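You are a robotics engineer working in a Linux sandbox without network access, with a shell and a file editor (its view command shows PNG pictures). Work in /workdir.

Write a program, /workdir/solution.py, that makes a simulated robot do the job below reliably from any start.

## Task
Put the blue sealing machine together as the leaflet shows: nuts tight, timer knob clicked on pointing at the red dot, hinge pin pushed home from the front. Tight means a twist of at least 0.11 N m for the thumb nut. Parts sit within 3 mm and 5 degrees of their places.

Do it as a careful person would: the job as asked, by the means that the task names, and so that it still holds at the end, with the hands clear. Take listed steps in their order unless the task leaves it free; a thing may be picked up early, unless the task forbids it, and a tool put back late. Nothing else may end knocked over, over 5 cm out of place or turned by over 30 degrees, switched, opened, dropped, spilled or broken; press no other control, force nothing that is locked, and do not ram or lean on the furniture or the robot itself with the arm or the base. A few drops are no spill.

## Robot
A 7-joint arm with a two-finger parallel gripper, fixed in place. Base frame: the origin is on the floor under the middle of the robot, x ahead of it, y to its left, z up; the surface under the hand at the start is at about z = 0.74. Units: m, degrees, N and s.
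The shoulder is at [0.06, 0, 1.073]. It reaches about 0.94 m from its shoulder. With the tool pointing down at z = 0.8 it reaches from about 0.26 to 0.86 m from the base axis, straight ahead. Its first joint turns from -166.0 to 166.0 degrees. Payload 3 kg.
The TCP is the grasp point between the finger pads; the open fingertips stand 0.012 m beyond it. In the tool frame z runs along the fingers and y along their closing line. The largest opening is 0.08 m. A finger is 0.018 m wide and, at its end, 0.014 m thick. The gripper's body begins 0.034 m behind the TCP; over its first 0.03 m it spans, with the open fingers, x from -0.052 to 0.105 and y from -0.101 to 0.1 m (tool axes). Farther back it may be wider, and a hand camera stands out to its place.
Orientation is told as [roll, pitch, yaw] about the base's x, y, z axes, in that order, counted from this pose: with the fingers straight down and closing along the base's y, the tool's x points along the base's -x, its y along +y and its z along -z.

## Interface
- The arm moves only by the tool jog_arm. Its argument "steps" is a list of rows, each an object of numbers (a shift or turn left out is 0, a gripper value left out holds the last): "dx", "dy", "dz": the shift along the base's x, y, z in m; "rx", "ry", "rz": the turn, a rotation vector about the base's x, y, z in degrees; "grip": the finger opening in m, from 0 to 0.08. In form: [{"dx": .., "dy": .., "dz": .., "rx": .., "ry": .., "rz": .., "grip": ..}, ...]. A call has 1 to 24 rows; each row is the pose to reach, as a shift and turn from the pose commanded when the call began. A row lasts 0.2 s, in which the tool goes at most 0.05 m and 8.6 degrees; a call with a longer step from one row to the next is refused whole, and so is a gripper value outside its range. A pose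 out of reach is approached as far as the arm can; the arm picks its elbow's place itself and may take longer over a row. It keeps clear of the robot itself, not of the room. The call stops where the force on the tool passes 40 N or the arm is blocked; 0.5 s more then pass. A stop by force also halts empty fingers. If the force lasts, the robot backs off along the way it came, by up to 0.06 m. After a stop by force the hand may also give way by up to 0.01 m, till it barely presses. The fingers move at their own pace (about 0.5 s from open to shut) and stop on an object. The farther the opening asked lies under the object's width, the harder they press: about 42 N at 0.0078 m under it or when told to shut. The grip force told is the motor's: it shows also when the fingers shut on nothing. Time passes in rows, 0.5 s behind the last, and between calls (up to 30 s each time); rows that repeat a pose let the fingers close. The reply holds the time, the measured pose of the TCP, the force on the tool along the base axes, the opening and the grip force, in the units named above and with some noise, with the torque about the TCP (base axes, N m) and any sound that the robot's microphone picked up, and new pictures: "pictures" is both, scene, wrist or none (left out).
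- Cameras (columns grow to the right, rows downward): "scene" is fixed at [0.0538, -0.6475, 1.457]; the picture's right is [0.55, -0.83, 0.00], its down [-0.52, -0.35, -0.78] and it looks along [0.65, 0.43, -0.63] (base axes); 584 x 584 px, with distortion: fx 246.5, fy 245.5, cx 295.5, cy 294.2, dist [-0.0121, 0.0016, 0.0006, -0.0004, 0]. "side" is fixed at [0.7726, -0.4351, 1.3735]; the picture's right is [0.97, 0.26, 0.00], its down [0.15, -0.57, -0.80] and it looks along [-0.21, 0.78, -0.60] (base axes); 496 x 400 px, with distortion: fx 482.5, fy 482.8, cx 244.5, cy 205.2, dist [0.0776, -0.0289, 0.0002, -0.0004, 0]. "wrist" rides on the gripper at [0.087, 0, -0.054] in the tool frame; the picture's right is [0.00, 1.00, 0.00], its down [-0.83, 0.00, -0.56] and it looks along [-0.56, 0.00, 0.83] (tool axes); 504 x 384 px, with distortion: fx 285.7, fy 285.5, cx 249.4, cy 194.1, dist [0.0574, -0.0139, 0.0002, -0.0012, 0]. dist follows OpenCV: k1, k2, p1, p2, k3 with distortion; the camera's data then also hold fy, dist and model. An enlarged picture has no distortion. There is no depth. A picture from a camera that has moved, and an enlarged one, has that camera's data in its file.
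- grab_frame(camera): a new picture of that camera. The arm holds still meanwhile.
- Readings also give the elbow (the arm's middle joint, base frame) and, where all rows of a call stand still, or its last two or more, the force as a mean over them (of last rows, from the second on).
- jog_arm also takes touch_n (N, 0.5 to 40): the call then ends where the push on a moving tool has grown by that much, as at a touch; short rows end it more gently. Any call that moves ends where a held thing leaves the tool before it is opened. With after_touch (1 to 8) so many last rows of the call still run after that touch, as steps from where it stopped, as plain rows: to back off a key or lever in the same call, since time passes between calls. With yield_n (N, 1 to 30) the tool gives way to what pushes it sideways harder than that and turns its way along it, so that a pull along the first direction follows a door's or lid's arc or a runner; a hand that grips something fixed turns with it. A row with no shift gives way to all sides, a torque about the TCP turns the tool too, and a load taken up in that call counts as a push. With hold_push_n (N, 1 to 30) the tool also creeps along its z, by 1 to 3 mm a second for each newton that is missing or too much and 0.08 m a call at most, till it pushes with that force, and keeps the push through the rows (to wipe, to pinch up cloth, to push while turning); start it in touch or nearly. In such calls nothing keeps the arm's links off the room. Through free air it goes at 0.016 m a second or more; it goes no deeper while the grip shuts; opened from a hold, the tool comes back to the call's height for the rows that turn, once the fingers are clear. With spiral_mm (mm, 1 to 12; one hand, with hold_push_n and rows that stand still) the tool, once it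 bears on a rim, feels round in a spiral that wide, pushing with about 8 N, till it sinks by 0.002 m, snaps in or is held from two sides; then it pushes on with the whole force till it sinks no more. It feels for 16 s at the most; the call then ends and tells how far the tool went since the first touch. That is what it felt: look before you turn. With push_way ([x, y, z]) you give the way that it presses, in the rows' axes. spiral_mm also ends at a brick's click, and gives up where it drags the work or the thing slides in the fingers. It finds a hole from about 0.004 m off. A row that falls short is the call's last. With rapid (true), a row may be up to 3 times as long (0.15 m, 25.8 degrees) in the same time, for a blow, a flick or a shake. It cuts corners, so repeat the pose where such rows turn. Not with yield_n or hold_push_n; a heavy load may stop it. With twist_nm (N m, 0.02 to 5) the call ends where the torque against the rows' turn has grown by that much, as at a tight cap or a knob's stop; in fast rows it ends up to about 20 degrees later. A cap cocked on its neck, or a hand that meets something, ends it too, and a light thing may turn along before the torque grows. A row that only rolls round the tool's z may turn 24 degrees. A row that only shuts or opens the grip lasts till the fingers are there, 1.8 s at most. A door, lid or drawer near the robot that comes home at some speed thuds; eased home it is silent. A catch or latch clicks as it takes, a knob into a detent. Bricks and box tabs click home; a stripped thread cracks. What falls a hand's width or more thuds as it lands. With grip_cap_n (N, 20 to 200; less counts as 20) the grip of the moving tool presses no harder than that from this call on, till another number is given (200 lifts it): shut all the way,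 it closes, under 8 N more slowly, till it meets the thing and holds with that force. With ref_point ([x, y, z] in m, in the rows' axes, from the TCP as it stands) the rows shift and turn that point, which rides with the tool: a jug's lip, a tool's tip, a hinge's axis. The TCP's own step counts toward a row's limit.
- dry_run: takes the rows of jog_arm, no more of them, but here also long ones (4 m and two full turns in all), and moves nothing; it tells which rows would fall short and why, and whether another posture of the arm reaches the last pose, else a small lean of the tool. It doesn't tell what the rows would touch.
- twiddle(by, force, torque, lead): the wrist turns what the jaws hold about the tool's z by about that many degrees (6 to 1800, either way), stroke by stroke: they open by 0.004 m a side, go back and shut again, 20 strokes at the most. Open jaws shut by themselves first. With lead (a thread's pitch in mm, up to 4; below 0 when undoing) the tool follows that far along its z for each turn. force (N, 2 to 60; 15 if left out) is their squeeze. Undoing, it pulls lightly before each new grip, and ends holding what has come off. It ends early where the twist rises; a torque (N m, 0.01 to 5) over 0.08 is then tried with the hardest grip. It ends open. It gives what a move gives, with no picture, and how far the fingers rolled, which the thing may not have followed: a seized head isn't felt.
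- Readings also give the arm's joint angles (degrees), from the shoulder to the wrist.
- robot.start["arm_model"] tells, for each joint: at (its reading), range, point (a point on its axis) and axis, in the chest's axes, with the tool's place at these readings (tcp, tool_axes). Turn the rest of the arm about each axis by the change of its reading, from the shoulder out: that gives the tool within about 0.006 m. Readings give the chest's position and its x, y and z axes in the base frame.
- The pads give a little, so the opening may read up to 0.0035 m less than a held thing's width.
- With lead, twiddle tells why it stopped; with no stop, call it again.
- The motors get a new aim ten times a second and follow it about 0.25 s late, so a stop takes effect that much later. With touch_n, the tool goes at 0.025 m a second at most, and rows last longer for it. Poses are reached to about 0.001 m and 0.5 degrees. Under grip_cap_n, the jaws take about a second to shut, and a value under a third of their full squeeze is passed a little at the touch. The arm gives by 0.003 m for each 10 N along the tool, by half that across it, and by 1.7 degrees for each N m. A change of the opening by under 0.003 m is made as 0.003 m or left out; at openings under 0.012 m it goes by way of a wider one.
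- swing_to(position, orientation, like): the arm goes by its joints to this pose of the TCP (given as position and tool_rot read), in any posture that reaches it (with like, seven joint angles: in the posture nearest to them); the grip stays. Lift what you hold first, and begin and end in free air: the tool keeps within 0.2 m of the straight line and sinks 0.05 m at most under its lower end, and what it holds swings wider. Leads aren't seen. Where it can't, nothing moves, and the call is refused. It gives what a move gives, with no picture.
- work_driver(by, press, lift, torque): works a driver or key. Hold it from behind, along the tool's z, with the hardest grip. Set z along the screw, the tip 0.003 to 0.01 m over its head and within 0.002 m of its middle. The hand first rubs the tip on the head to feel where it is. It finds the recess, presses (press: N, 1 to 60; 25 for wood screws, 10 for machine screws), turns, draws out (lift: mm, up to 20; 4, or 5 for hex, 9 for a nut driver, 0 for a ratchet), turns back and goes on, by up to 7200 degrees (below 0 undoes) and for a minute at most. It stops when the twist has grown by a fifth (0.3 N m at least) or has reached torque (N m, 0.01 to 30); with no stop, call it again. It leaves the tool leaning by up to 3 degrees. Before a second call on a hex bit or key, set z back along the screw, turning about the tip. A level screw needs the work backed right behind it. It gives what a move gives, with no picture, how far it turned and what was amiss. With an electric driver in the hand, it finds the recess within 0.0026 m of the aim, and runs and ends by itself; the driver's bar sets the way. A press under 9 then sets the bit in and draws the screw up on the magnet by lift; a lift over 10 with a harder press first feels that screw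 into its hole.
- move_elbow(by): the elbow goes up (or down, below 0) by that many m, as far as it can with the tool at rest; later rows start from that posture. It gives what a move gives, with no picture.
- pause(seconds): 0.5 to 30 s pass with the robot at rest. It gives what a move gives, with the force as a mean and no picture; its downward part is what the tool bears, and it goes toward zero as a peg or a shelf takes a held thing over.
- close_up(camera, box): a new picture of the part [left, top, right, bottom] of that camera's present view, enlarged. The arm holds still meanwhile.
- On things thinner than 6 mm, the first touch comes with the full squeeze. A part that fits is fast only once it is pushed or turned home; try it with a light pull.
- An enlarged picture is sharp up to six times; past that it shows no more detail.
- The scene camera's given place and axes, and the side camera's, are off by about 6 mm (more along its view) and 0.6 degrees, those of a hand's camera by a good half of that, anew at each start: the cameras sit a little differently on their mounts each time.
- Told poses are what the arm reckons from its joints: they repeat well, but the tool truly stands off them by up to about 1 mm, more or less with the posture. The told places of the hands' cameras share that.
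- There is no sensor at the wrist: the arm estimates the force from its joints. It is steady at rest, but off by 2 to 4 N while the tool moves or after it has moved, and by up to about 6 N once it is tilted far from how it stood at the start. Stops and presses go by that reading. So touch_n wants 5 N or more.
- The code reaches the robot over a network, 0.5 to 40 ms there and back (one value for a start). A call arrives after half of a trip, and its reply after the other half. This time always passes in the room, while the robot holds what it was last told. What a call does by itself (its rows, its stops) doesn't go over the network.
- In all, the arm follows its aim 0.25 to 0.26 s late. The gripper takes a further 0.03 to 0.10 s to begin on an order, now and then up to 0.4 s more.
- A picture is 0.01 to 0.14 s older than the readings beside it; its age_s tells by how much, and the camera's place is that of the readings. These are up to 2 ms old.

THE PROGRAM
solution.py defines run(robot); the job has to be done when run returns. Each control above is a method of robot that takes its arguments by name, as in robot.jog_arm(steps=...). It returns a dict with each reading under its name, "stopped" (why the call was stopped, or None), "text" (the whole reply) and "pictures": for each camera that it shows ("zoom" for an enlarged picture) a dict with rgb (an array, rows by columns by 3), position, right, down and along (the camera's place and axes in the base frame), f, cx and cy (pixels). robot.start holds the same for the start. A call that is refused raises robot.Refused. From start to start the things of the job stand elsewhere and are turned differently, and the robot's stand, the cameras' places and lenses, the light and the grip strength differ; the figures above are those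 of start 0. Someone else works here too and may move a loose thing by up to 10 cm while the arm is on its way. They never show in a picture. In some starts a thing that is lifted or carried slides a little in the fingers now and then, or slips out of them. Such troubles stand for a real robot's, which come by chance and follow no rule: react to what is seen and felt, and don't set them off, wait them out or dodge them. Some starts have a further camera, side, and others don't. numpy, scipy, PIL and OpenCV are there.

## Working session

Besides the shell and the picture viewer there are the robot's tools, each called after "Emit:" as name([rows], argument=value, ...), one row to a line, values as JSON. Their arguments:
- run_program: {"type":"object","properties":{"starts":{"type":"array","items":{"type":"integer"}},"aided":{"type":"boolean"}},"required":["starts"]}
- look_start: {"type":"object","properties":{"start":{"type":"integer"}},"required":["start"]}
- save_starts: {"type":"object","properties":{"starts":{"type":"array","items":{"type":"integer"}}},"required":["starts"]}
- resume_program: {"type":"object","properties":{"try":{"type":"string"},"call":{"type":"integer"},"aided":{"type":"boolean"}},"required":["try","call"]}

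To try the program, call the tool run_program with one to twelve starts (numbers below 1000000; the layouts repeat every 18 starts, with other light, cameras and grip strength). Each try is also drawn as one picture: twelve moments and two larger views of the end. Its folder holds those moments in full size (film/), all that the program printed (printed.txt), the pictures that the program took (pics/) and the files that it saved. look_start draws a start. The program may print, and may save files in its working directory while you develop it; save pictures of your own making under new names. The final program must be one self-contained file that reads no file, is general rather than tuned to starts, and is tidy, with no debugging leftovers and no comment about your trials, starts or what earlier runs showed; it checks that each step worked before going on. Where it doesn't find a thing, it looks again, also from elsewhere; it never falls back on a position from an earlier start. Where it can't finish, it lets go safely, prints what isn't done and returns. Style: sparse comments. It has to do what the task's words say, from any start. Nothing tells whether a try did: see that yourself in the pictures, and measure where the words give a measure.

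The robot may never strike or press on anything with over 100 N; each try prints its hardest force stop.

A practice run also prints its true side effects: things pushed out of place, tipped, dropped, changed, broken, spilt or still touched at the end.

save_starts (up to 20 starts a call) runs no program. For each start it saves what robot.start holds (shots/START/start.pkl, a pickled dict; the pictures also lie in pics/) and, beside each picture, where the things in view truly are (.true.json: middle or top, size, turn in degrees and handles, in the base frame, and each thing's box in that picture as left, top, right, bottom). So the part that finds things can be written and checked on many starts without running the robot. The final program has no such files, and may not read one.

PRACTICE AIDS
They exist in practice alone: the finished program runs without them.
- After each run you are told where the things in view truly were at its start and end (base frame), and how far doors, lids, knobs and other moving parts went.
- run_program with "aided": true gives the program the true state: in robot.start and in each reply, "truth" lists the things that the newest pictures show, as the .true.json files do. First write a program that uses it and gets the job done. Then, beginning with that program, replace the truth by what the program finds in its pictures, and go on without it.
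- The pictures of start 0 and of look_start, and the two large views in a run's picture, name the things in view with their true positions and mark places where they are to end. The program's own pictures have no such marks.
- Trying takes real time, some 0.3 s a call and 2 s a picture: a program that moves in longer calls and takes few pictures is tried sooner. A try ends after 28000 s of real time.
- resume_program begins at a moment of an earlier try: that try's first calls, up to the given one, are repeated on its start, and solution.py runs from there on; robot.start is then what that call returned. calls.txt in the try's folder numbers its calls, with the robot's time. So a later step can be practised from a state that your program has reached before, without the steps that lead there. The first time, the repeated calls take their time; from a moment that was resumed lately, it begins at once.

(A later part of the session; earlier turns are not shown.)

```bash
cd /workdir; wc -l src/*.py; cat src/g_handle.py
```

```text
   221 src/a_geom.py
   238 src/b_parts.py
   146 src/c_view.py
   205 src/d_find.py
   185 src/e_arm.py
   231 src/f_bench.py
   563 src/g_handle.py
   357 src/h_job.py
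  2146 total


# ---------------------------------------------------------------- keeping sight of things

def toppled(thing):
    return abs(roll_of(thing.pose)) > 9 if thing.kind.fold else tilt_of(thing.pose) > 30


class Watcher(Bench):
    """Keeps the record of things true to what the camera shows."""

    def __init__(self, robot):
        super().__init__(robot)
        self.last_seen = {}

    def loose(self, kind):
        return [thing for thing in self.things if thing.kind in kind.forms and not thing.fitted]

    def lose(self, thing, near):
        self.things.remove(thing)
        self.held, self.last_seen[thing.kind.name] = None, near

    def views_of(self, *points, size=50):
        view = self.arm.look()
        return [view] + [self.arm.zoom(view, point, size) for point in points if view.inside(view.project(point), -15)]

    def refit_base(self, views, doubt=1.5):
        base = self.base
        pivot = pose(*self.arm.hand[:2, 3], base.pose[2, 3], yaw_of(base.pose))
        T, share = locate(views, BASE, base.pose, [doubt, doubt, 1, 0.15, 0.15, doubt / 3], self.bodies(base), pivot)
        if share > 0.45:
            self.move_base(T)
        return share > 0.45

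    def move_base(self, T):
        change = T @ inv(self.base.pose)
        for thing in self.things:
            if thing.fitted or thing is self.base:
                thing.pose = change @ thing.pose

    def recover_base(self):
        for height, twist in ((150, 0), (230, 40), (230, -40), (180, 100)):
            self.travel(self.viewpoint(self.base.middle, height, self.arm.bearing(self.base.middle) + twist))
            view = self.arm.look()
            if self.refit_base([view], 5):
                return
            found = detect(view, BASE, [pose(z=self.table + BED)], self.base.middle, 160)
            if found and found[0].merit > 0.3:
                return self.move_base(found[0].pose)
        raise Trouble("the base is nowhere to be seen")

    def close_view(self, thing, view):
        return self.arm.zoom(view, thing.middle, 70 + thing.kind.size) if thing.kind.size < 80 else view

    def look_at(self, thing, yaw):
        self.travel(self.viewpoint(thing.middle, 110 + max(0.0, thing.kind.size - 170) * 0.6, yaw), grip=80)
        view = self.arm.look()
        self.note_bare_table(view)
        return self.close_view(thing, view)

    def confirm(self, thing, yaw):
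        """Checks from above that a thing still lies as noted. Returns the view that shows it."""
        kind = thing.kind
        if apply(inv(self.viewpoint(thing.middle, 110, yaw)), thing.middle)[0] < -25:
            yaw = self.arm.bearing(thing.middle)
        view = self.look_at(thing, yaw)
        lies = [pose(z=thing.pose[2, 3]) @ rotation_of(thing.pose)] if tilt_of(thing.pose) < 3 else []
        found = detect(view, kind, lies, thing.middle, 22, self.bodies(thing), 2)
        for form in TRIPS if kind is LEVER else ():
            found += detect(view, form, [raised(form.lies[0], self.table)], thing.middle, 28, self.bodies(thing), 1)
        self.refit([view], thing, [2, 2, 0.7, 0.3, 0.3, 1])
        best = max([thing] + found, key=lambda guess: guess.merit)
        note('confirm',kind.name,thing.pose,thing.merit,*[x for f in found for x in (f.pose,f.merit)])
        thing.kind, thing.pose = best.kind, best.pose
        if best.merit < (0.35 if thing.studied else 0.45):
            self.lose(thing, thing.middle)
            return None
        for other in self.things:
            beside = other is not thing and gap(other.pose, thing.pose)[0] < 60
            if beside and other.kind.fold == 180 and not other.fitted:
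                T, share = locate([view], other.kind, other.pose, [1.5, 1.5, 0.7, 0.3, 0.3, 0.5], self.bodies(other))
                other.pose = T if share > 0.45 else other.pose
        return view

    def study(self, thing):
        """Looks at a stray thing from two sides to learn how it lies. Returns it, if it is truly there."""
        kind, bearing, views = thing.kind, self.arm.bearing(thing.middle), []
        guesses = [copy(thing)] if kind.size > 80 else []
        level = apply(thing.pose, kind.shape.points)[:, 2].min()
        level = self.table if level < self.table + 7 or kind in (*LEVER.forms, HOLDER) else level
        for twist in (-35, 55):
            views.append(self.look_at(thing, bearing + twist))
            for form in kind.forms:
                for lie in form.lies:
                    guesses += detect(views[-1], form, [raised(lie, level)], thing.middle, 28, self.bodies(), 3)[:1]
            thing = max(guesses, key=lambda guess: guess.merit, default=None)
            if thing is None or thing.merit < 0.15:
                return None
        thing = max(guesses, key=lambda guess: (bool(guess.kind.rolls), guess.merit))
        rolled = [Thing(thing.kind, thing.kind.rolled(thing.pose, roll)) for roll in thing.kind.rolls]
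        for guess in guesses + rolled:
            self.refit(views, guess, [2, 2, 3, 8, 2, 0.7] if kind.size > 80 else [2, 2, 3, 1.5, 1.5, 4])
        thing = max(guesses + rolled, key=lambda guess: guess.merit - 0.08 * (guess in rolled))
        note('study',kind.name,thing.pose,[round(float(g.merit),2) for g in guesses+rolled])
        thing.pose, thing.studied = squared(kind, thing.pose), True
        if not toppled(thing):
            thing.pose = thing.kind.rolled(thing.pose, -roll_of(thing.pose))
        return thing if thing.merit > 0.45 else None

    def outlooks(self, near):
        """Views of ever more of the table, beginning round a point."""
        arm, base = self.arm, self.base
        places = [(near, 170, 0), (near, 270, 0), (near, 200, 100), (near, 200, 175), (near, 200, -80)]
        places = [] if near is None else places
        places += [(apply(base.pose, [x, 0, -BED]) + 70 * unit(base.middle - arm.shoulder), 210, twist)
                   for x, twist in ((90, 175), (90, 90), (-110, 175), (-110, -80))]
        for point, height, twist in places:
            self.travel(self.viewpoint([*point[:2], self.table], height, arm.bearing(point) + twist), grip=80)
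            yield arm.look()
        for (pitch, radius), turn in product(((10, 620), (20, 420)), (-45, -20, 5, 30, 50)):
            yield self.lookout(arm.bearing(base.middle) + turn, pitch, radius)

    def search(self, kind, near):
        """Finds a thing of this kind that isn't where it was, or hasn't been seen yet."""
        levels = (0,) if kind is HOLDER else (0, BED + 2) if kind.size < 80 else (0, RAILS, BED + 2)
        lies = [(form, raised(lie, self.table + level)) for form in kind.forms for level in levels for lie in form.lies]
        refuted = []
        for view in self.outlooks(near):
            eye = view.pose
            ahead = eye[:3, 3] + eye[:3, 2] * (self.table - eye[2, 3]) / eye[2, 2]
            found = [thing for form, lie in lies
                     for thing in detect(view, form, [lie], ahead, eye[2, 3] - self.table, self.bodies(), 4)
                     if thing.merit > (0.38 if kind.size < 80 else 0.25) and self.plausible(thing, refuted)]
            for candidate in distinct(found)[:2]:
                note('candidate',kind.name,candidate.pose,candidate.merit)
                thing = self.study(candidate)
                if thing and self.plausible(thing):
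                    return self.things.append(thing)
                refuted.append(candidate)

    def plausible(self, thing, refuted=()):
        x, y, z = apply(inv(self.base.pose), thing.middle)
        on_base = -172 < x < 132 and abs(y) < 44
        known = self.all_of(thing.kind) + list(refuted)
        return (on_base == (z > -5) and np.hypot(x, y) < 650
                and all(np.linalg.norm(thing.middle - other.middle) > 12 for other in known))

    def take_stock(self):
        """Looks for what the survey has missed, so that the hand can keep clear of it."""
        on_rails = [thing.middle for kind, level, _ in STOCK if level for thing in self.loose(kind)]
        for kind, level, number in STOCK:
            if len(self.loose(kind)) < number:
                self.search(kind, np.median(on_rails, axis=0) if level and on_rails else None)

    def choose(self, kind):
        if kind.name in self.last_seen or not self.loose(kind):
            self.search(kind, self.last_seen.pop(kind.name, None))
        if not self.loose(kind):
            raise Missing(f"no {kind.name} is to be seen")
        return min(self.loose(kind), key=lambda thing: (not thing.studied, self.radius(thing.pose)))


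# ---------------------------------------------------------------- taking and setting down

LEANS = ([(0, 0)] + [(sign * pitch, 0) for pitch in (6, 12, 17, 22, 27) for sign in (-1, 1)]
         + list(product((-27, -22, -15, 0, 15, 22, 27), (-14, -7, 7, 14))))
TIPPINGS = [pose(pitch=pitch) for pitch in range(-24, 44)] + [pose(roll=roll) for roll in range(-46, 47)]


def tipping_for(in_hand):
    """The lean of the hand, close above the table, that brings what it holds nearest to upright."""
    return max(TIPPINGS, key=lambda T: T[2, :3] @ in_hand[:3, 2])


def gape(thing, aside=0):
    return round(GRIPS[thing.kind].width + (16 if toppled(thing) and thing.kind.fold else 7) + 2 * abs(aside))


def parting(thing):
    """How much the fingers open to let go. The cover's thin wall may catch on a pad, and is pulled free so."""
    return 16 if thing.kind is COVER else 8


def cheapest(options):
    return min(options, key=lambda option: option[0], default=(np.inf, None))


class Handler(Watcher):
    """Takes parts in a hold that suits their seat, and watches them in the fingers."""

    def __init__(self, robot):
        super().__init__(robot)
        self.misses = []  # hand poses at which a grasp has failed

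    def holds(self, thing):
        """Hand poses in the part's frame, with their costs."""
        kind, grip = thing.kind, GRIPS[thing.kind]
        for (cost, x, yaw), (pitch, roll) in product(grip.holds, LEANS):
            if kind.size > 80:
                corner = 9.6 * abs(np.sin(np.radians(pitch))) * (1.0 if kind is COVER else 0.4)
                depth = grip.depth + corner - grip.width / 2 * abs(np.tan(np.radians(roll)))
                hold = pose(x, 0, depth, yaw, pitch, roll) @ pose(z=TIP)
                yield cost + abs(pitch) / 2 + (MAKESHIFT + abs(roll) if roll else 0), hold
                continue
            if not roll or kind is HOLDER:
                hold = pose(roll=1.3 * roll) @ pose(x, 0, grip.depth + 6, yaw, pitch) @ pose(z=TIP - 6)
                yield cost + abs(pitch) / 2 + abs(roll) / 4, hold
            if not kind.fold:
                hold = pose(x, 0, 16.5, yaw + 5, pitch, 0.75 * roll) @ pose(z=TIP - 6)
                yield MAKESHIFT + abs(pitch) / 2 + abs(roll), hold

    def righting_holds(self, thing):
        """Holds on a toppled part: the nearer to upright the hand can then tip it, the better."""
        if thing.kind.fold:
            spine = pose(*thing.middle) @ rotation_of(thing.pose) @ pose(roll=-roll_of(thing.pose))
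            hands = [(abs(x) / 4, spine @ pose(x, 0, 0, yaw, pitch, roll) @ pose(z=TIP - 12)) for x, yaw, pitch, roll
                     in product((0, -22, 22, -60, 60), (0, 180), (0, -15, 15), (0, -9, 9, -18, 18))]
        else:
            yaws = heading(thing.pose[:3, 2]) + np.arange(0, 360, 180 if tilt_of(thing.pose) < 150 else 20)
            hands = [(0, pose(*thing.middle, yaw, pitch) @ pose(z=TIP - 6))
                     for yaw in yaws for pitch in (-24, -12, 0, 15, 30, 43)]
        for cost, hand in hands:
            in_hand = inv(hand) @ thing.pose
            tipped = tipping_for(in_hand)
            strain = (tilt_of(hand) ** 2 + tilt_of(tipped) ** 2) / 300
            yield MAKESHIFT + cost + tilt_of(tipped @ in_hand) + strain, inv(in_hand)

    def unhindered(self, thing, hold):
        """The hold, raised until the fingertips clear what the part lies on."""
        width, T = GRIPS[thing.kind].width, thing.pose @ hold
        limit = 14 if thing is self.held or toppled(thing) and thing.kind.fold else 5
        tips = skin(-9.6, 9.6, width / 2, width / 2 + 18, -TIP, 2 - TIP, 4, 0)
        overlap = -self.room(T, np.vstack([tips, tips * [1, -1, 1, 1]]), [thing]) - 0.1
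        return inv(thing.pose) @ raised(T, np.clip(overlap, 0, limit))

    def awkwardness(self, T):
        if not self.within_reach(T):
            return np.inf
        return abs(self.arm.twist(T) - 30) / 60 + max(0.0, 25 - self.arm.slack(T)) / 6

    def tightness(self, T, thing, aside=0):
        """A cost for the lack of room round the hand, infinite where it doesn't fit."""
        cloud = np.vstack([hand_skin(gape(thing, k)) for k in {0, aside / 2, aside}])
        body, but = cloud[:, 3] > 3, [] if thing.kind is HOLDER else [thing]
        room = self.room(T, cloud[body], but)
        if room < -3 or self.room(raised(T, 0.8), cloud[~body], but) < 0:
            return np.inf
        return max(0.0, 8 - room) / 3 + 6 * max(0.0, -room)

    def fits(self, T, thing):
        return self.within_reach(T) and self.tightness(T, thing) < np.inf

    def effort(self, thing, place, hold, aside=0):
        """The cost of holding a part at a place, and for the pin also at the other end of its travel."""
        total, leeway = 0.0, 3 if thing is self.held else 0
        for back in (leeway, PIN_TRAVEL) if thing.kind in (PIN, HOLDER) else (0,):
            T = place @ pose(-back, aside) @ hold
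            total += self.awkwardness(T)
            total += self.tightness(T, thing, aside) if total < np.inf else 0
        return total

    def best_seat(self, thing, hold, seats):
        hold = inv(squared(PIN, inv(hold))) if thing.kind is HOLDER else hold
        places = [(self.base.pose @ raised(seat, GRIPS[thing.kind].drop), seat) for seat in seats]
        bounds = [self.awkwardness(place @ hold) + tilt_of(seat) for place, seat in places]
        best = np.inf, None
        for k in np.argsort(bounds):
            if bounds[k] < best[0]:
                place, seat = places[k]
                best = cheapest([best, (self.effort(thing, place, hold) + tilt_of(seat), seat)])
        return best

    def misses_at(self, T):
        return sum(np.linalg.norm(T[:3, 3] - M[:3, 3]) < 32 and abs(T[:3, 1] @ M[:3, 1]) > 0.9 for M in self.misses)

    def plan(self, thing, seats=()):
        """The best hold for taking a part to one of its seats or, without seats, for lifting it at all.

        Where room is short the hand stands aside, and the closing fingers sweep the part over.
        """
        holds = [(cost + 30 * self.misses_at(thing.pose @ hold), hold) for cost, hold
                 in (self.righting_holds if toppled(thing) else self.holds)(thing) if cost < MAKESHIFT or not seats]
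        options = [(cost + abs(aside) / 3, hold, aside) for cost, hold in holds
< truncated lines 294-312 >
...)[1] < (0.25 if share > 0.35 else 0.6):
            self.lose(thing, thing.middle)
            raise Trouble(f"the {kind.name} doesn't show as it should")
        T = T if kind.fold else untwisted(T, thing.pose) if toppled(thing) else T
        thing.pose = T
        target = T @ pose(y=aside) @ self.unhindered(thing, hold)
        grounded = apply(target, self.cloud()[:, :3])[:, 2].min() < self.table + 1
        self.misses.append(target)
        arm.move(raised(target, 20), speed=100)
        if arm.move(raised(target, -4 * grounded), speed=8 if grounded else 20, touch=7, free=False) or grounded:
            if gap(arm.hand, target)[0] > 5:
                raise Trouble(f"the fingers met something beside the {kind.name}")
            arm.move(raised(arm.goal, arm.hand[2, 3] - arm.goal[2, 3] + (0.25 if kind is WIRE else 0.6)), free=False)
        arm.grip(0)
        note('take',kind.name,'hold',hold,aside,'err',inv(target)@arm.hand,arm.opening,arm.reply['finger_force'],'slack',arm.slack(target))
        square = abs(arm.opening + 0.9 - width) < 2.4
        if not (square or toppled(thing) and arm.opening > 2):
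            raise Trouble(f"the fingers didn't close on the {kind.name}")
        self.misses.pop()
        self.held, self.in_hand = thing, inv(arm.hand) @ thing.pose
        if square and kind in (LEVER, COVER) and abs(roll_of(self.in_hand)) < 35:
            self.in_hand = kind.rolled(self.in_hand, -roll_of(self.in_hand))
        self.in_hand[1, 3] -= apply(self.in_hand, kind.middle)[1]
        if kind is HOLDER:
            self.held, thing.kind = Thing(PIN, thing.pose), EMPTY_HOLDER
            self.things.append(self.held)
            self.in_hand = squared(PIN, self.in_hand)
            arm.move(pose(*-PIN_TRAVEL * thing.pose[:3, 0]) @ arm.goal, speed=30, free=False)
            note('drawn',arm.force)

    def still_held(self):
        return self.held is not None and self.arm.opening > 0.4 * GRIPS[self.held.kind].width

    def held_views(self, *marks):
        points = apply(self.in_hand, [(-7, 0, 0), (22, 0, 0)]) if self.held.kind is PIN else [(-8, 0, -8)]
        return self.views_of(*marks, *apply(self.arm.hand, points))

    def refit_held(self, views):
        """Measures how the part sits in the fingers. Returns how far it has slid."""
        thing, hand = self.held, views[0].hand
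        if not self.still_held():
            raise Trouble(f"the {thing.kind.name} has left the fingers")
        spin, fits = 0.5 if thing.kind.fold else 0.01, []
        for sigma in ([0.8, 0.4, 0.6, 1, 1, spin], [4, 0.6, 3, 3, 7, 2 * spin], [9, 1, 5, 5, 16, 4 * spin]):
            fits.append(locate(views, thing.kind, hand @ self.in_hand, sigma, self.bodies(thing), hand @ pose(z=-6)))
            if fits[-1][1] > 0.7:
                break
        T, share = fits[np.argmax([share - 0.1 * k for k, (_, share) in enumerate(fits)])]
        if share < 0.3:
            raise Trouble(f"the {thing.kind.name} can't be made out in the fingers")
        before, self.in_hand = self.in_hand, inv(hand) @ T
        return np.linalg.norm(apply(before - self.in_hand, thing.kind.shape.points), axis=1).max()

    def release(self, rise=45):
        arm, thing = self.arm, self.held
        place, shut = arm.goal, arm.opening
        thing.pose, self.held = arm.hand @ self.in_hand, None
        for retries in (3, 2, 1, 0):
            arm.grip(shut + parting(thing))
            if rise:
                arm.move(raised(arm.goal, rise), speed=90, dwell=1)
            if not retries or thing.kind is not COVER or not self.came_up(thing):
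                return thing
            arm.grip(shut - 2)
            arm.move(place, speed=20, touch=6, free=False)

    def came_up(self, thing):
        """Whether a part that has been let go shows at the fingers rather than where it was put."""
        views = self.views_of()
        here, there = (locate(views, thing.kind, T, [1.5, 6, 1.5, 3, 1, 1], self.bodies(thing))[1]
                       for T in (self.arm.hand @ self.in_hand, thing.pose))
        note('came up',here,there)
        return here > max(0.45, there)

    def free_places(self, length, width, away_from=(0, 0)):
        """Level poses amid so much bare table, within easy reach, the nearest first."""
        cells = self.cells[::5, ::5].reshape(-1, 2)
        radius = np.linalg.norm(cells - self.arm.shoulder[:2], axis=1)
        apart = np.linalg.norm(cells - away_from[:2], axis=1) > 130 + length / 2
        cells = cells[(radius > 400) & (radius < 700) & apart & self.is_bare(cells)]
        patch = skin(-length / 2, length / 2, -width / 2, width / 2, 3, 3, 8, 0)[::2]
        for cell in sorted(cells, key=lambda c: np.linalg.norm(c - self.arm.hand[:2, 3])):
            for turn in (0, 180, 45, -135, -45, 135, 90, -90):
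                T = pose(*cell, self.table, self.arm.bearing(cell) + turn)
                if self.is_bare(apply(T, patch[:, :3])).all() and self.room(T, patch) > 2:
                    yield T

    def putting_poses(self, seats, away_from):
        """Hand poses that set the held part on bare table as near upright as can be, each with
        whether it could then be taken as is wanted."""
        thing, kind, hold = self.held, self.held.kind, inv(self.in_hand)
        tipped, cloud = tipping_for(self.in_hand), hand_skin(gape(thing))
        lean = tipped @ self.in_hand
        lowest = min(apply(lean, kind.shape.points)[:, 2].min(),
                     (apply(tipped, cloud[:, :3])[:, 2] - cloud[:, 3]).min())
        leans = [kind.lies[0]] if kind is PIN or tilt_of(lean) < (16 if kind.fold else 8) else []
        leans.append(raised(lean, 0.4 - lowest))
        roomy = self.free_places(240, 220) if tilt_of(lean) > 30 and kind.size < 80 else ()
        places = chain(islice(roomy, 100), self.free_places(max(kind.size + 16, 76), 76, away_from))
        for lean, place in product(leans, islice(places, 600)):
            thing.pose = place @ pose(*-apply(lean, kind.middle)[:2]) @ lean
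            target = thing.pose @ self.unhindered(thing, hold)
            if self.within_reach(target, 25) and self.tightness(target, thing) < np.inf:
                yield target, lean is leans[0] and (tilt_of(lean) > 8 or self.plan(thing, seats) is not None)

    def set_down(self, seats=(), away_from=(0, 0)):
        arm, thing, chosen = self.arm, self.held, None
        for target, handy in islice(self.putting_poses(seats, away_from), 40):
            chosen = target if handy or chosen is None else chosen
            if handy:
                break
        if chosen is None:
            raise Trouble(f"there is no room to set the {thing.kind.name} down")
        note('set down',chosen,chosen@self.in_hand)
        self.travel(raised(chosen, 18))
        if arm.move(raised(chosen, 0.5), speed=15, touch=6, free=False):
            arm.move(raised(arm.goal, 0.5), free=False)
        self.release()
        if tilt_of(thing.pose) > 8:
            self.lose(thing, thing.middle)
        else:
            thing.pose = pose(*thing.pose[:2, 3], self.table, yaw_of(thing.pose)) @ thing.kind.lies[0]
            thing.studied = True

    def make_room(self, thing):
        """Shoves a part out of a tight spot, or moves away a loose part that hems it in."""
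        way = self.shove_for(thing)
        if way:
            return self.shove(thing, *way)
        others = [other for other in self.things if other.kind in GRIPS and other.kind is not HOLDER
                  and not other.fitted and other is not thing]
        others.sort(key=lambda other: np.linalg.norm(other.middle - thing.middle) - other.kind.size / 3)
        everything, gone = self.things, []
        for other in others[:5]:
            gone.append(other)
            self.things = [staying for staying in everything if staying not in gone]
            freed, self.things = self.plan(thing) or self.shove_for(thing, *gone), everything
            view = freed and self.confirm(other, self.arm.bearing(other.middle))
            way = view and self.plan(other)
            if way:
                vacancy = copy(other)
                self.take(other, view, *way)
                self.set_down(away_from=thing.middle)
                self.look_at(vacancy, self.arm.bearing(vacancy.middle))
                return
        self.lose(thing, thing.middle)
        raise Trouble(f"the {thing.kind.name} can't be taken as it lies")

    def shove_for(self, thing, *gone):
        """A hand pose with the fingertips behind a long part, and a shift that brings it where it can be taken."""
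        place, points = thing.pose, apply(thing.pose, thing.kind.shape.points)
        cloud, yaw = np.c_[points, np.zeros(len(points))], heading(place[:3, 0])
        vacated = np.vstack([points] + [apply(other.pose, other.kind.shape.points) for other in gone])[:, :2]
        for length, turn in product((50, 90, 130, 180) if thing.kind.size > 80 else (), (90, -90, 0, 180)):
            way = pose(yaw=yaw + turn)[:3, 0]
            behind = ((thing.middle - points) @ way).max() + (13 if turn % 180 else gape(thing) / 2 + 18)
            (x, y, _), shift = thing.middle - behind * way, length * way
            swept = np.vstack([points + shift / 2, points + shift])[:, :2]
            if (self.is_bare(swept) | (cdist(swept, vacated).min(1) < 22)).mean() < 0.93:
                continue
            if min(self.room(pose(*shift * s), cloud, [thing]) for s in (0.25, 0.5, 0.75, 1)) < -3:
                continue
            starts = [pose(x, y, self.table + 0.3 + abs(pitch) / 6, yaw + side, pitch) @ pose(z=TIP)
                      for pitch in (0, 12, -12, 20, -20) for side in (90, -90)]
            starts = [T for T in starts if not self.misses_at(T)
                      and all(self.fits(pose(*shift * s) @ T, thing) for s in (0, 0.3, 0.6, 1))]
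            thing.pose = pose(*shift) @ place
            freed, thing.pose = starts and self.plan(thing), place
            if freed:
                return starts[0], shift

    def shove(self, thing, start, shift):
        arm = self.arm
        self.misses.append(start)
        self.lose(thing, thing.middle + shift)
        self.travel(raised(start, 20), grip=gape(thing))
        arm.move(raised(start, -4), speed=8, touch=7, free=False)
        if gap(arm.hand, start)[0] < 3:
            skimming = raised(arm.goal, arm.hand[2, 3] - arm.goal[2, 3] + 0.5)
            arm.move(skimming, free=False)
            self.slide(pose(*shift) @ skimming)
        note('shove',start,shift,arm.hand,arm.force)

    def slide(self, target):
        """Goes gently toward a pose, until it is reached or a touch repeats at the same place."""
        for _ in range(5):
            before = self.arm.hand
            if not self.arm.move(target, speed=10, touch=6, free=False) or gap(before, self.arm.hand)[0] < 0.8:
                break
            note('touch',self.arm.hand,self.arm.force)

    def turn_over(self):
        """Swings the upturned cover, held by one end, past the vertical, and lays it down over its other end."""
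        arm, thing = self.arm, self.held
        arc = [pose(-75, 0, 2 + 14 * s, pitch=80 * s - 80) @ pose(149, pitch=180 - 140 * s)
               for s in np.linspace(0, 1, 13)]
        for place in self.free_places(210, 80):
            way = [place @ T for T in [pose(-50, 0, 200), raised(arc[0], 50)] + arc]
            clear = (self.within_reach(T, 25) and self.tightness(T, thing) < 3 for T in way)
            if abs(arm.twist(place)) < 100 and all(clear):
                note('turn over',place)
                self.travel(way[0])
                arm.move(*way[1:3], speed=60, free=False)
                arm.grip(GRIPS[UPTURNED].width - 4)
                with suppress(Trouble):
                    arm.move(*way[3:], speed=50, free=False)
                arm.grip(60)
                return self.lose(thing, place[:3, 3])
        raise Trouble(f"there is no room to turn the {thing.kind.name} over")

    def roll_over(self):
        """Tips the fallen pressing arm onto one edge and drags it along the table, so that it trips over that edge."""
        arm, thing = self.arm, self.held
        tip, edges = TRIPS[thing.kind]
        for place, edge in product(islice(self.free_places(330, 90), 300), edges):
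            side, hold = np.sign(edge), pose(0, -edge) @ thing.kind.lies[0] @ inv(self.in_hand)
            onward = side * place[:3, 1]
            way = [place @ pose(-137, -20 * side, height, roll=-side * angle) @ hold
                   for angle, height in ((0, 30), (tip, 7), (tip, -2))]
            swept = way[:2] + [pose(*length * onward) @ way[1] for length in (25, 50, 70)]
            if all(self.within_reach(T, 25) and self.fits(T, thing) for T in swept):
                note('roll over',place,edge,self.in_hand)
                self.travel(way[0])
                arm.move(way[1], speed=40, free=False)
                arm.move(way[2], speed=6, touch=6, free=False)
                note('down',inv(way[2])@arm.hand,arm.force)
                shifts = [8 * k * onward - [0, 0, dip] for k, dip in enumerate((0, 0, 0.3, 1, 2, 2), 1)]
                arm.loosen(shifts, [0, 0] + [arm.opening + more for more in (4, 8, 12, 16)])
                self.lose(thing, place[:3, 3])
                arm.move(pose(*3 * onward) @ arm.goal @ pose(z=30), speed=30, free=False)
                return
        raise Trouble(f"there is no room to roll the {thing.kind.name} over")

    def fetch(self, kind, seats):
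        """Ends with a part of this kind in the fingers, and returns the seat that suits the hold."""
        for _ in range(9):
            if self.held and self.held.kind is kind and tilt_of(self.in_hand) < 32:
                cost, seat = self.best_seat(self.held, inv(self.in_hand), seats)
                if cost < np.inf:
                    return seat
            if self.held:
                self.set_down(seats)
            thing = self.choose(HOLDER if kind is PIN and not self.all_of(EMPTY_HOLDER) else kind)
            direct = self.plan(thing, seats)
            view = self.confirm(thing, yaw_of(thing.pose @ direct[0]) if direct else self.arm.bearing(thing.middle))
            if view is None:
                continue
            direct = self.plan(thing, seats)
            way = direct or self.plan(thing)
            if not way:
                self.make_room(thing)
                continue
            for turn in (-25, 0, 25) if thing.kind in (*TRIPS, UPTURNED) else ():
                self.note_bare_table(self.lookout(self.arm.bearing(self.base.middle) + turn))
            self.take(thing, view, *way)
            if thing.kind is UPTURNED:
                self.turn_over()
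            elif thing.kind in TRIPS and tilt_of(self.in_hand) < 4:
                self.roll_over()
            elif not direct:
                self.set_down(seats)
        raise Trouble(f"no hold on the {kind.name} suits its seat")
```

```bash
cd /workdir; cat src/h_job.py
```

```text
# ---------------------------------------------------------------- the assembly

NUT_SEAT, NUT_TRAVEL, LEAD = 4.1, 4.6, 0.8
ATTEMPTS = 10


class Job(Handler):
    def __init__(self, robot):
        super().__init__(robot)

        def either_way(y, z):
            return [pose(0, y, z, yaw, 0, roll) for yaw in (0, 180) for roll in (0, -4, 4, -8, 8)]

        self.steps = [(kind, self.lay, either_way(0, z)) for kind, z in ((BAR, 0), (WIRE, 5), (COVER, 0))]
        self.steps += [(PLATE, self.lay, either_way(y, 1.1)) for y in (25.5, -25.5)]
        self.steps += [(NUT, self.screw_on, [pose(x, y, NUT_SEAT, yaw) for yaw in range(0, 360, 15)]) for x, y in STUDS]
        self.steps += [(COVER, self.check_cover, [])]
        self.steps += [(KNOB, self.click_on, [pose(111, -29, 0.5)]), (LEVER, self.lay, [pose(-145, 0, 28)]),
                       (PIN, self.push_in, [pose(-145, -20.6, 28, 90)])]
        self.begun = None  # a part that is on the machine but not yet fast

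    def assemble(self):
        if self.base is None:  # dev
            self.survey()
            self.take_stock()
        while self.steps:
            self.persist(*self.steps[0])
            self.steps.pop(0)
            self.begun, self.caution, self.misses = None, 0.0, []

    def persist(self, kind, fit, seats):
        searches = 0
        for attempt in range(ATTEMPTS):
            try:
                note('STEP',len(self.steps),kind.name); checkpoint(self)
                if attempt:
                    self.regroup(seats, regrip=attempt % 2 == 0)
                return fit(kind, seats)
            except Trouble as trouble:
                note('TROUBLE',trouble)
                self.caution = self.caution + 6 if isinstance(trouble, Bump) else self.caution / 2
                searches += isinstance(trouble, Missing)
                if attempt == ATTEMPTS - 1 or searches == 2:
                    raise

    def regroup(self, seats, regrip):
        if self.held and not self.still_held():
            self.lose(self.held, self.arm.hand[:3, 3])
        if not self.held:
            self.arm.grip(self.arm.opening + 8)
            return
        self.travel(self.aloft(self.arm.goal))
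        with suppress(Trouble):
            self.refit_held(self.held_views())
        if regrip:
            self.set_down(seats)

    def withdraw(self):
        self.regroup((), regrip=True)
        self.travel(self.drawn_in(raised(self.aloft(self.arm.goal), 60), 60), grip=80)

    def hand_for(self, seat):
        return self.base.pose @ seat @ inv(self.in_hand)

    def held_at(self, seat):
        return inv(self.base.pose @ seat) @ self.arm.hand @ self.in_hand

    def line_up(self, seat, mark):
        """Brings the held part to a pose on the base, watching both. mark is a point of the base to enlarge."""
        arm = self.arm
        aside = 55 * np.sign(apply(inv(self.base.pose), arm.shoulder)[1]) if self.held.kind is LEVER else 0
        self.travel(self.hand_for(pose(0, aside, 45) @ seat))
        above = self.held_views(apply(self.base.pose, mark))
        self.refit_held(above)
        if not self.refit_base(above, 3):
            self.recover_base()
            self.travel(self.hand_for(raised(seat, 45)))
            above = []
        for lift in (4, 0, 0):
            target = self.hand_for(raised(seat, lift))
            if not self.within_reach(target, 2) or self.tightness(target, self.held) == np.inf:
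                raise Trouble(f"the {self.held.kind.name} has slid too far in the fingers")
            arm.move(target, speed=70, dwell=1)
            views = self.held_views(apply(self.base.pose, mark))
            slid = self.refit_held(views)
            self.refit_base(views + above)
            if slid < 2:
                break
        arm.settle(self.hand_for(seat))
        note('lined',self.held_at(seat),'slack',arm.slack(arm.hand))

    def misplacement(self, thing, seat, views):
        """Measures a part that has been let go. Returns how far it is from its seat, in mm and degrees."""
        kind = thing.kind
        thing.pose = self.base.pose @ seat
        self.refit_base(views)
        lean, place = 60 / (kind.size + 30), self.base.pose @ seat
        sigma = [1.5, 1.0, 1.5, 0.01 if kind is PIN else 1.0, lean, 2 * lean if kind.fold else 0.01]
        thing.pose, share = locate(views, kind, place, sigma, self.bodies(thing))
        note('INSPECT',kind.name,inv(place)@thing.pose,share)
        if share < 0.3:
            return np.inf, np.inf
        return np.linalg.norm(thing.middle - apply(place, kind.middle)), gap(thing.pose, place)[1]

    def inspect(self, thing, seat, within=2.2):
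        """Books a part as fitted if it is seen to sit in its place."""
        middle = apply(self.base.pose @ seat, thing.kind.middle)
        for twist in (None, 0, 70):
            if twist is not None:
                self.travel(self.viewpoint(middle, 60 + thing.kind.size / 4, self.arm.bearing(middle) + twist), grip=80)
            off, turned = self.misplacement(thing, seat, self.views_of(middle, size=40 + thing.kind.size))
            if off < within and turned < 3.5:
                thing.pose, thing.fitted = self.base.pose @ seat, True
                return True
        return False

    def lies_in_place(self, thing, seats):
        level = [seat for seat in seats if not tilt_of(seat)]
        seat = min(level, key=lambda seat: gap(thing.pose, self.base.pose @ seat)[1])
        return max(gap(thing.pose, self.base.pose @ seat)) < 4 and self.inspect(thing, seat)

    def lower(self, seat, hover, mark):
        """Lowers the held part to where it can be let go, stepping aside if it lands on an edge."""
        arm, kind = self.arm, self.held.kind
        cloud, top = hand_skin(round(arm.opening + parting(self.held))), GRIPS[kind].drop
        drops = np.arange(0.2 + tilt_of(seat) / 4, top, 0.3)
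        drop = next((z for z in drops if self.room(self.hand_for(raised(seat, z)), cloud) > 0.2), top)
        for aside in (0, 0.8, -0.8):
            if aside:
                arm.settle(self.hand_for(pose(0, aside, hover) @ seat))
            arm.move(self.hand_for(pose(0, aside, drop) @ seat), speed=10, touch=6, free=False)
            slid = self.refit_held(self.held_views(apply(self.base.pose, mark)))
            at = self.held_at(seat)
            note('lay',aside,drop,at,arm.force,arm.reply['stopped'])
            if (apply(at, kind.middle) - kind.middle)[2] < drop + 2 and tilt_of(at) < 3:
                return
            if slid > 2:
                break
        raise Trouble(f"the {kind.name} doesn't go down")

    def lay(self, kind, seats):
        if not self.held and self.lies_in_place(self.choose(kind), seats):
            return
        seat = self.fetch(kind, seats)
        end = np.sign(apply(seat @ inv(self.in_hand), [-90, 0, 0])[0])
        mark = {PLATE: (55 * end, seat[1, 3], 15), COVER: (80 * end, 0, 12)}.get(kind, (95 * end, 0, 14))
        hover = {COVER: 10, LEVER: 34}.get(kind, 17 - seat[2, 3])
        self.line_up(raised(seat, hover), mark)
        self.lower(seat, hover, mark)
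        thing = self.release(70)
        if not self.inspect(thing, pose(*seat[:3, 3], yaw_of(seat))):
            self.lose(thing, thing.middle)
            raise Trouble(f"the {kind.name} doesn't sit in its place")

    # ------------------------------------------------------------ thumb nuts

    def slip_on(self, seat, below):
        """Lowers the held part over its stud or shaft, to less than `below` mm above its seat."""
        arm = self.arm
        arm.move(self.hand_for(raised(seat, 1.5)), speed=7, touch=6, free=False)
        for feel in (False, True):
            if feel:
                arm.feel_down()
            self.refit_held(self.views_of(apply(arm.hand, [0, 0, -8])))
            note('slip on',self.held_at(seat),arm.force)
            if self.held_at(seat)[2, 3] < below:
                return
        raise Trouble(f"the {self.held.kind.name} doesn't go on")

    def start_nut(self, seats):
        seat = self.fetch(NUT, seats)
        self.line_up(raised(seat, 18 - NUT_SEAT), (*seat[:2, 3], 14))
        self.slip_on(seat, NUT_TRAVEL + 2.5)
        self.begun = self.release(rise=0)
        self.begun.fitted = True

    def nut_height(self, nut, seat):
        views = self.views_of(nut.middle)
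        self.refit_base(views)
        T, _ = locate(views, NUT, nut.pose, [0.15, 0.15, 2, 0.2, 0.2, 0.01], self.bodies(nut))
        height = (inv(self.base.pose @ seat) @ T)[2, 3]
        nut.pose = self.base.pose @ raised(seat, height)
        return height

    def stroke(self, nut):
        """Hand poses 10 degrees apart that turn a nut clockwise, leaning only where room or reach is short."""
        longest, centre = [], apply(nut.pose, [0, 0, 14.5])
        for lean in (0, -7, 7, -13, 13, -18, 18, -23, 23):
            run = []
            for twist in range(180, -91, -10):
                T = pose(z=abs(lean) / 6) @ pose(*centre, self.arm.bearing(centre) + twist, lean) @ pose(z=TIP - 6)
                run = run + [T] if self.within_reach(T, 6) and self.tightness(T, nut) < 4 else []
                longest = max(longest, run, key=len)
            if len(longest) > 8:
                break
        if len(longest) < 5:
            raise Trouble("there is no room to turn the thumb nut")
        return longest[max(0, len(longest) - 18):][:17]

    def screw_on(self, kind, seats):
        if self.begun:
            self.travel(raised(self.stroke(self.begun)[0], 25), grip=26)
            self.refit_base(self.views_of(), 3)
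        else:
            self.start_nut(seats)
        arm, nut, seat, forced = self.arm, self.begun, seats[0], 0
        for count in range(14):
            height, stroke = self.nut_height(nut, seat), self.stroke(nut)
            note('nut height',height,len(stroke),stroke[0])
            if height < -2.2:
                self.lose(nut, nut.middle)
                self.begun = None
                raise Trouble(f"the {kind.name} has not taken the thread")
            if count == 0 and min(gap(arm.hand, T)[1] for T in stroke) > 7:
                self.travel(raised(stroke[0], 22), grip=26)
                arm.move(stroke[0], speed=40)
            forced += self.tighten(stroke) if height < 0.9 else 0
            if forced > 1:
                break
            for _ in range(round(np.clip(36 * (height - 0.1) / LEAD, 16, 64) / (len(stroke) - 1))):
                arm.move(*self.way_back(stroke), spin=True)
                arm.sweep(stroke[::-2][::-1], 13, 26)
        else:
            raise Trouble(f"the {kind.name} doesn't come tight")
        arm.move(raised(arm.goal, 30), speed=90, dwell=1)
        if not self.inspect(nut, seat):
            raise Trouble(f"the {kind.name} doesn't sit in its place")

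    def way_back(self, stroke):
        nearest = np.argmin([gap(self.arm.hand, T)[1] for T in stroke])
        return stroke[:max(nearest, 1):2][::-1]

    def tighten(self, stroke):
        """Turns with the hardest grip. A tight nut stays behind, and its corners force the fingers apart."""
        arm, forced = self.arm, 0
        arm.move(*self.way_back(stroke), spin=True)
        arm.grip(0)
        narrowest = arm.opening
        log=[]
        for T in stroke[1:]:
            arm.move(T, free=False)
            log.append((round(arm.opening,1),arm.reply['torque'][2]))
            narrowest = min(narrowest, arm.opening)
            forced += arm.opening > narrowest + 0.55
            if forced == 2:
                break
        note('tighten',log,arm.reply['finger_force'],'crack' in arm.heard)
        arm.grip(26)
        return forced

    def check_cover(self, kind, _):
        """Nothing but the plates keeps the cover from creeping lengthwise; if it has, it is slid back."""
        arm, cover = self.arm, self.all_of(kind)[0]
        holds = [pose(0, 0, 5.5 + abs(pitch) / 6, yaw, pitch) @ pose(z=TIP) for yaw in (0, 180) for pitch in (0, -6, 6)]
        hold = min(holds, key=lambda hold: self.awkwardness(cover.pose @ hold) + tilt_of(hold))
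        self.travel(self.freed(raised(cover.pose @ hold, 70)), grip=gape(cover))
        views = self.views_of(apply(cover.pose @ hold, [-80, 0, -TIP]), size=70)
        self.refit_base(views)
        T, share = locate(views, kind, cover.pose, [8, 1, 0.5, 0.3, 0.3, 0.5], self.bodies(cover))
        crept = (inv(cover.pose) @ T)[0, 3]
        note('crept',crept,share)
        if share > 0.4 and abs(crept) > 2:
            start = cover.pose @ pose(crept) @ hold
            arm.move(raised(start, 20), speed=100)
            arm.move(start, speed=20, touch=7, free=False)
            arm.grip(0)
            self.slide(cover.pose @ hold)
            note('slid',inv(cover.pose@hold)@arm.hand,arm.force,arm.opening)
            arm.grip(gape(cover))
            raise Trouble(f"the {kind.name} has crept from its place")

    # ------------------------------------------------------------ push fits

    def press_home(self, way, limit):
        """Pushes on by small steps until something snaps in, or the force reaches a limit."""
        arm, before = self.arm, self.arm.force
        for _ in range(24):
            note('press',arm.hand,arm.force)
            if arm.snapped() or (before - arm.force) @ way > limit:
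                break
            arm.move(pose(*0.8 * way) @ arm.goal, free=False)
        return arm.snapped()

    def click_on(self, kind, seats):
        arm = self.arm
        if not self.begun:
            seat = self.fetch(kind, seats)
            self.line_up(raised(seat, 12), (111, -29, 10))
            arm.heard = ""
            self.slip_on(seat, 4)
            arm.move(self.hand_for(raised(seat, 0.5)), speed=7, free=False)
            if not self.press_home(-self.base.pose[:3, 2], 30):
                raise Trouble(f"the {kind.name} doesn't click on")
            self.begun = self.release(40)
            self.begun.fitted = True
        if not self.inspect(self.begun, seats[0]):
            self.set_pointer(self.begun, seats[0])
            raise Trouble(f"the {kind.name} doesn't point at the red dot")

    def set_pointer(self, knob, seat):
        arm, place = self.arm, self.base.pose @ seat
        error = np.clip(yaw_of(inv(place) @ knob.pose), -15, 15)
        start = place @ pose(yaw=error) @ inv(self.in_hand)
        self.travel(raised(start, 22), grip=28)
        arm.move(start, speed=20, touch=7, free=False)
        arm.grip(14)
        arm.move(self.hand_for(seat), free=False, dwell=1)
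        note('set pointer',error,arm.reply['torque'])
        arm.grip(28)
        arm.move(raised(arm.goal, 40), speed=90, dwell=1)

    def start_pin(self, seats):
        arm, seat = self.arm, self.fetch(PIN, seats)
        self.line_up(seat @ pose(-PIN_TRAVEL - 4), seat[:3, 3])
        for rise in (0, 2, -2, 4, -4):
            arm.move(self.hand_for(seat @ pose(-PIN_TRAVEL, 0, rise)), speed=20, dwell=1)
            self.slide(self.hand_for(seat @ pose(-17, 0, rise)))
            note('pin in',rise,self.held_at(seat),arm.force)
            if self.held_at(seat)[0, 3] > -24 and self.still_held():
                self.begun = self.release(rise=0)
                self.begun.fitted = True
                return
            arm.move(self.hand_for(seat @ pose(-PIN_TRAVEL - 4, 0, rise)), speed=20, free=False)
            views = self.held_views()
            self.refit_held(views)
            self.refit_base(views)
        raise Trouble("the hinge pin doesn't find its hole")

    def push_in(self, kind, seats):
        """The pin is let go part of the way in, so that the holes line it up, and pushed on by its end."""
        arm, seat = self.arm, seats[0]
        if self.begun:
            self.travel(self.hand_for(seat @ pose(-PIN_TRAVEL)))
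        else:
            self.start_pin(seats)
            arm.move(self.hand_for(seat @ pose(-PIN_TRAVEL)), speed=40)
        arm.grip(2)
        self.slide(self.hand_for(seat))
        note('pushed',inv(self.base.pose@seat)@arm.hand,arm.force,arm.snapped())
        arm.move(pose(*-4 * (self.base.pose @ seat)[:3, 0]) @ arm.goal, speed=20)
        arm.move(raised(arm.goal, 25), raised(self.hand_for(seat), 55), speed=90, grip=60, dwell=1)
        if not self.inspect(self.begun, seat, 1.3):
            raise Trouble(f"the {kind.name} isn't home")


def run(robot):
    job = Job(robot)
    try:
        job.assemble()
    except (Trouble, robot.Refused) as trouble:
        print(f"Gave up: {trouble}. Not fitted: {', '.join(kind.name for kind, _, seats in job.steps if seats)}.")
    try:
        job.withdraw()
    except Trouble as trouble:
        print(f"Could not withdraw: {trouble}.")
```

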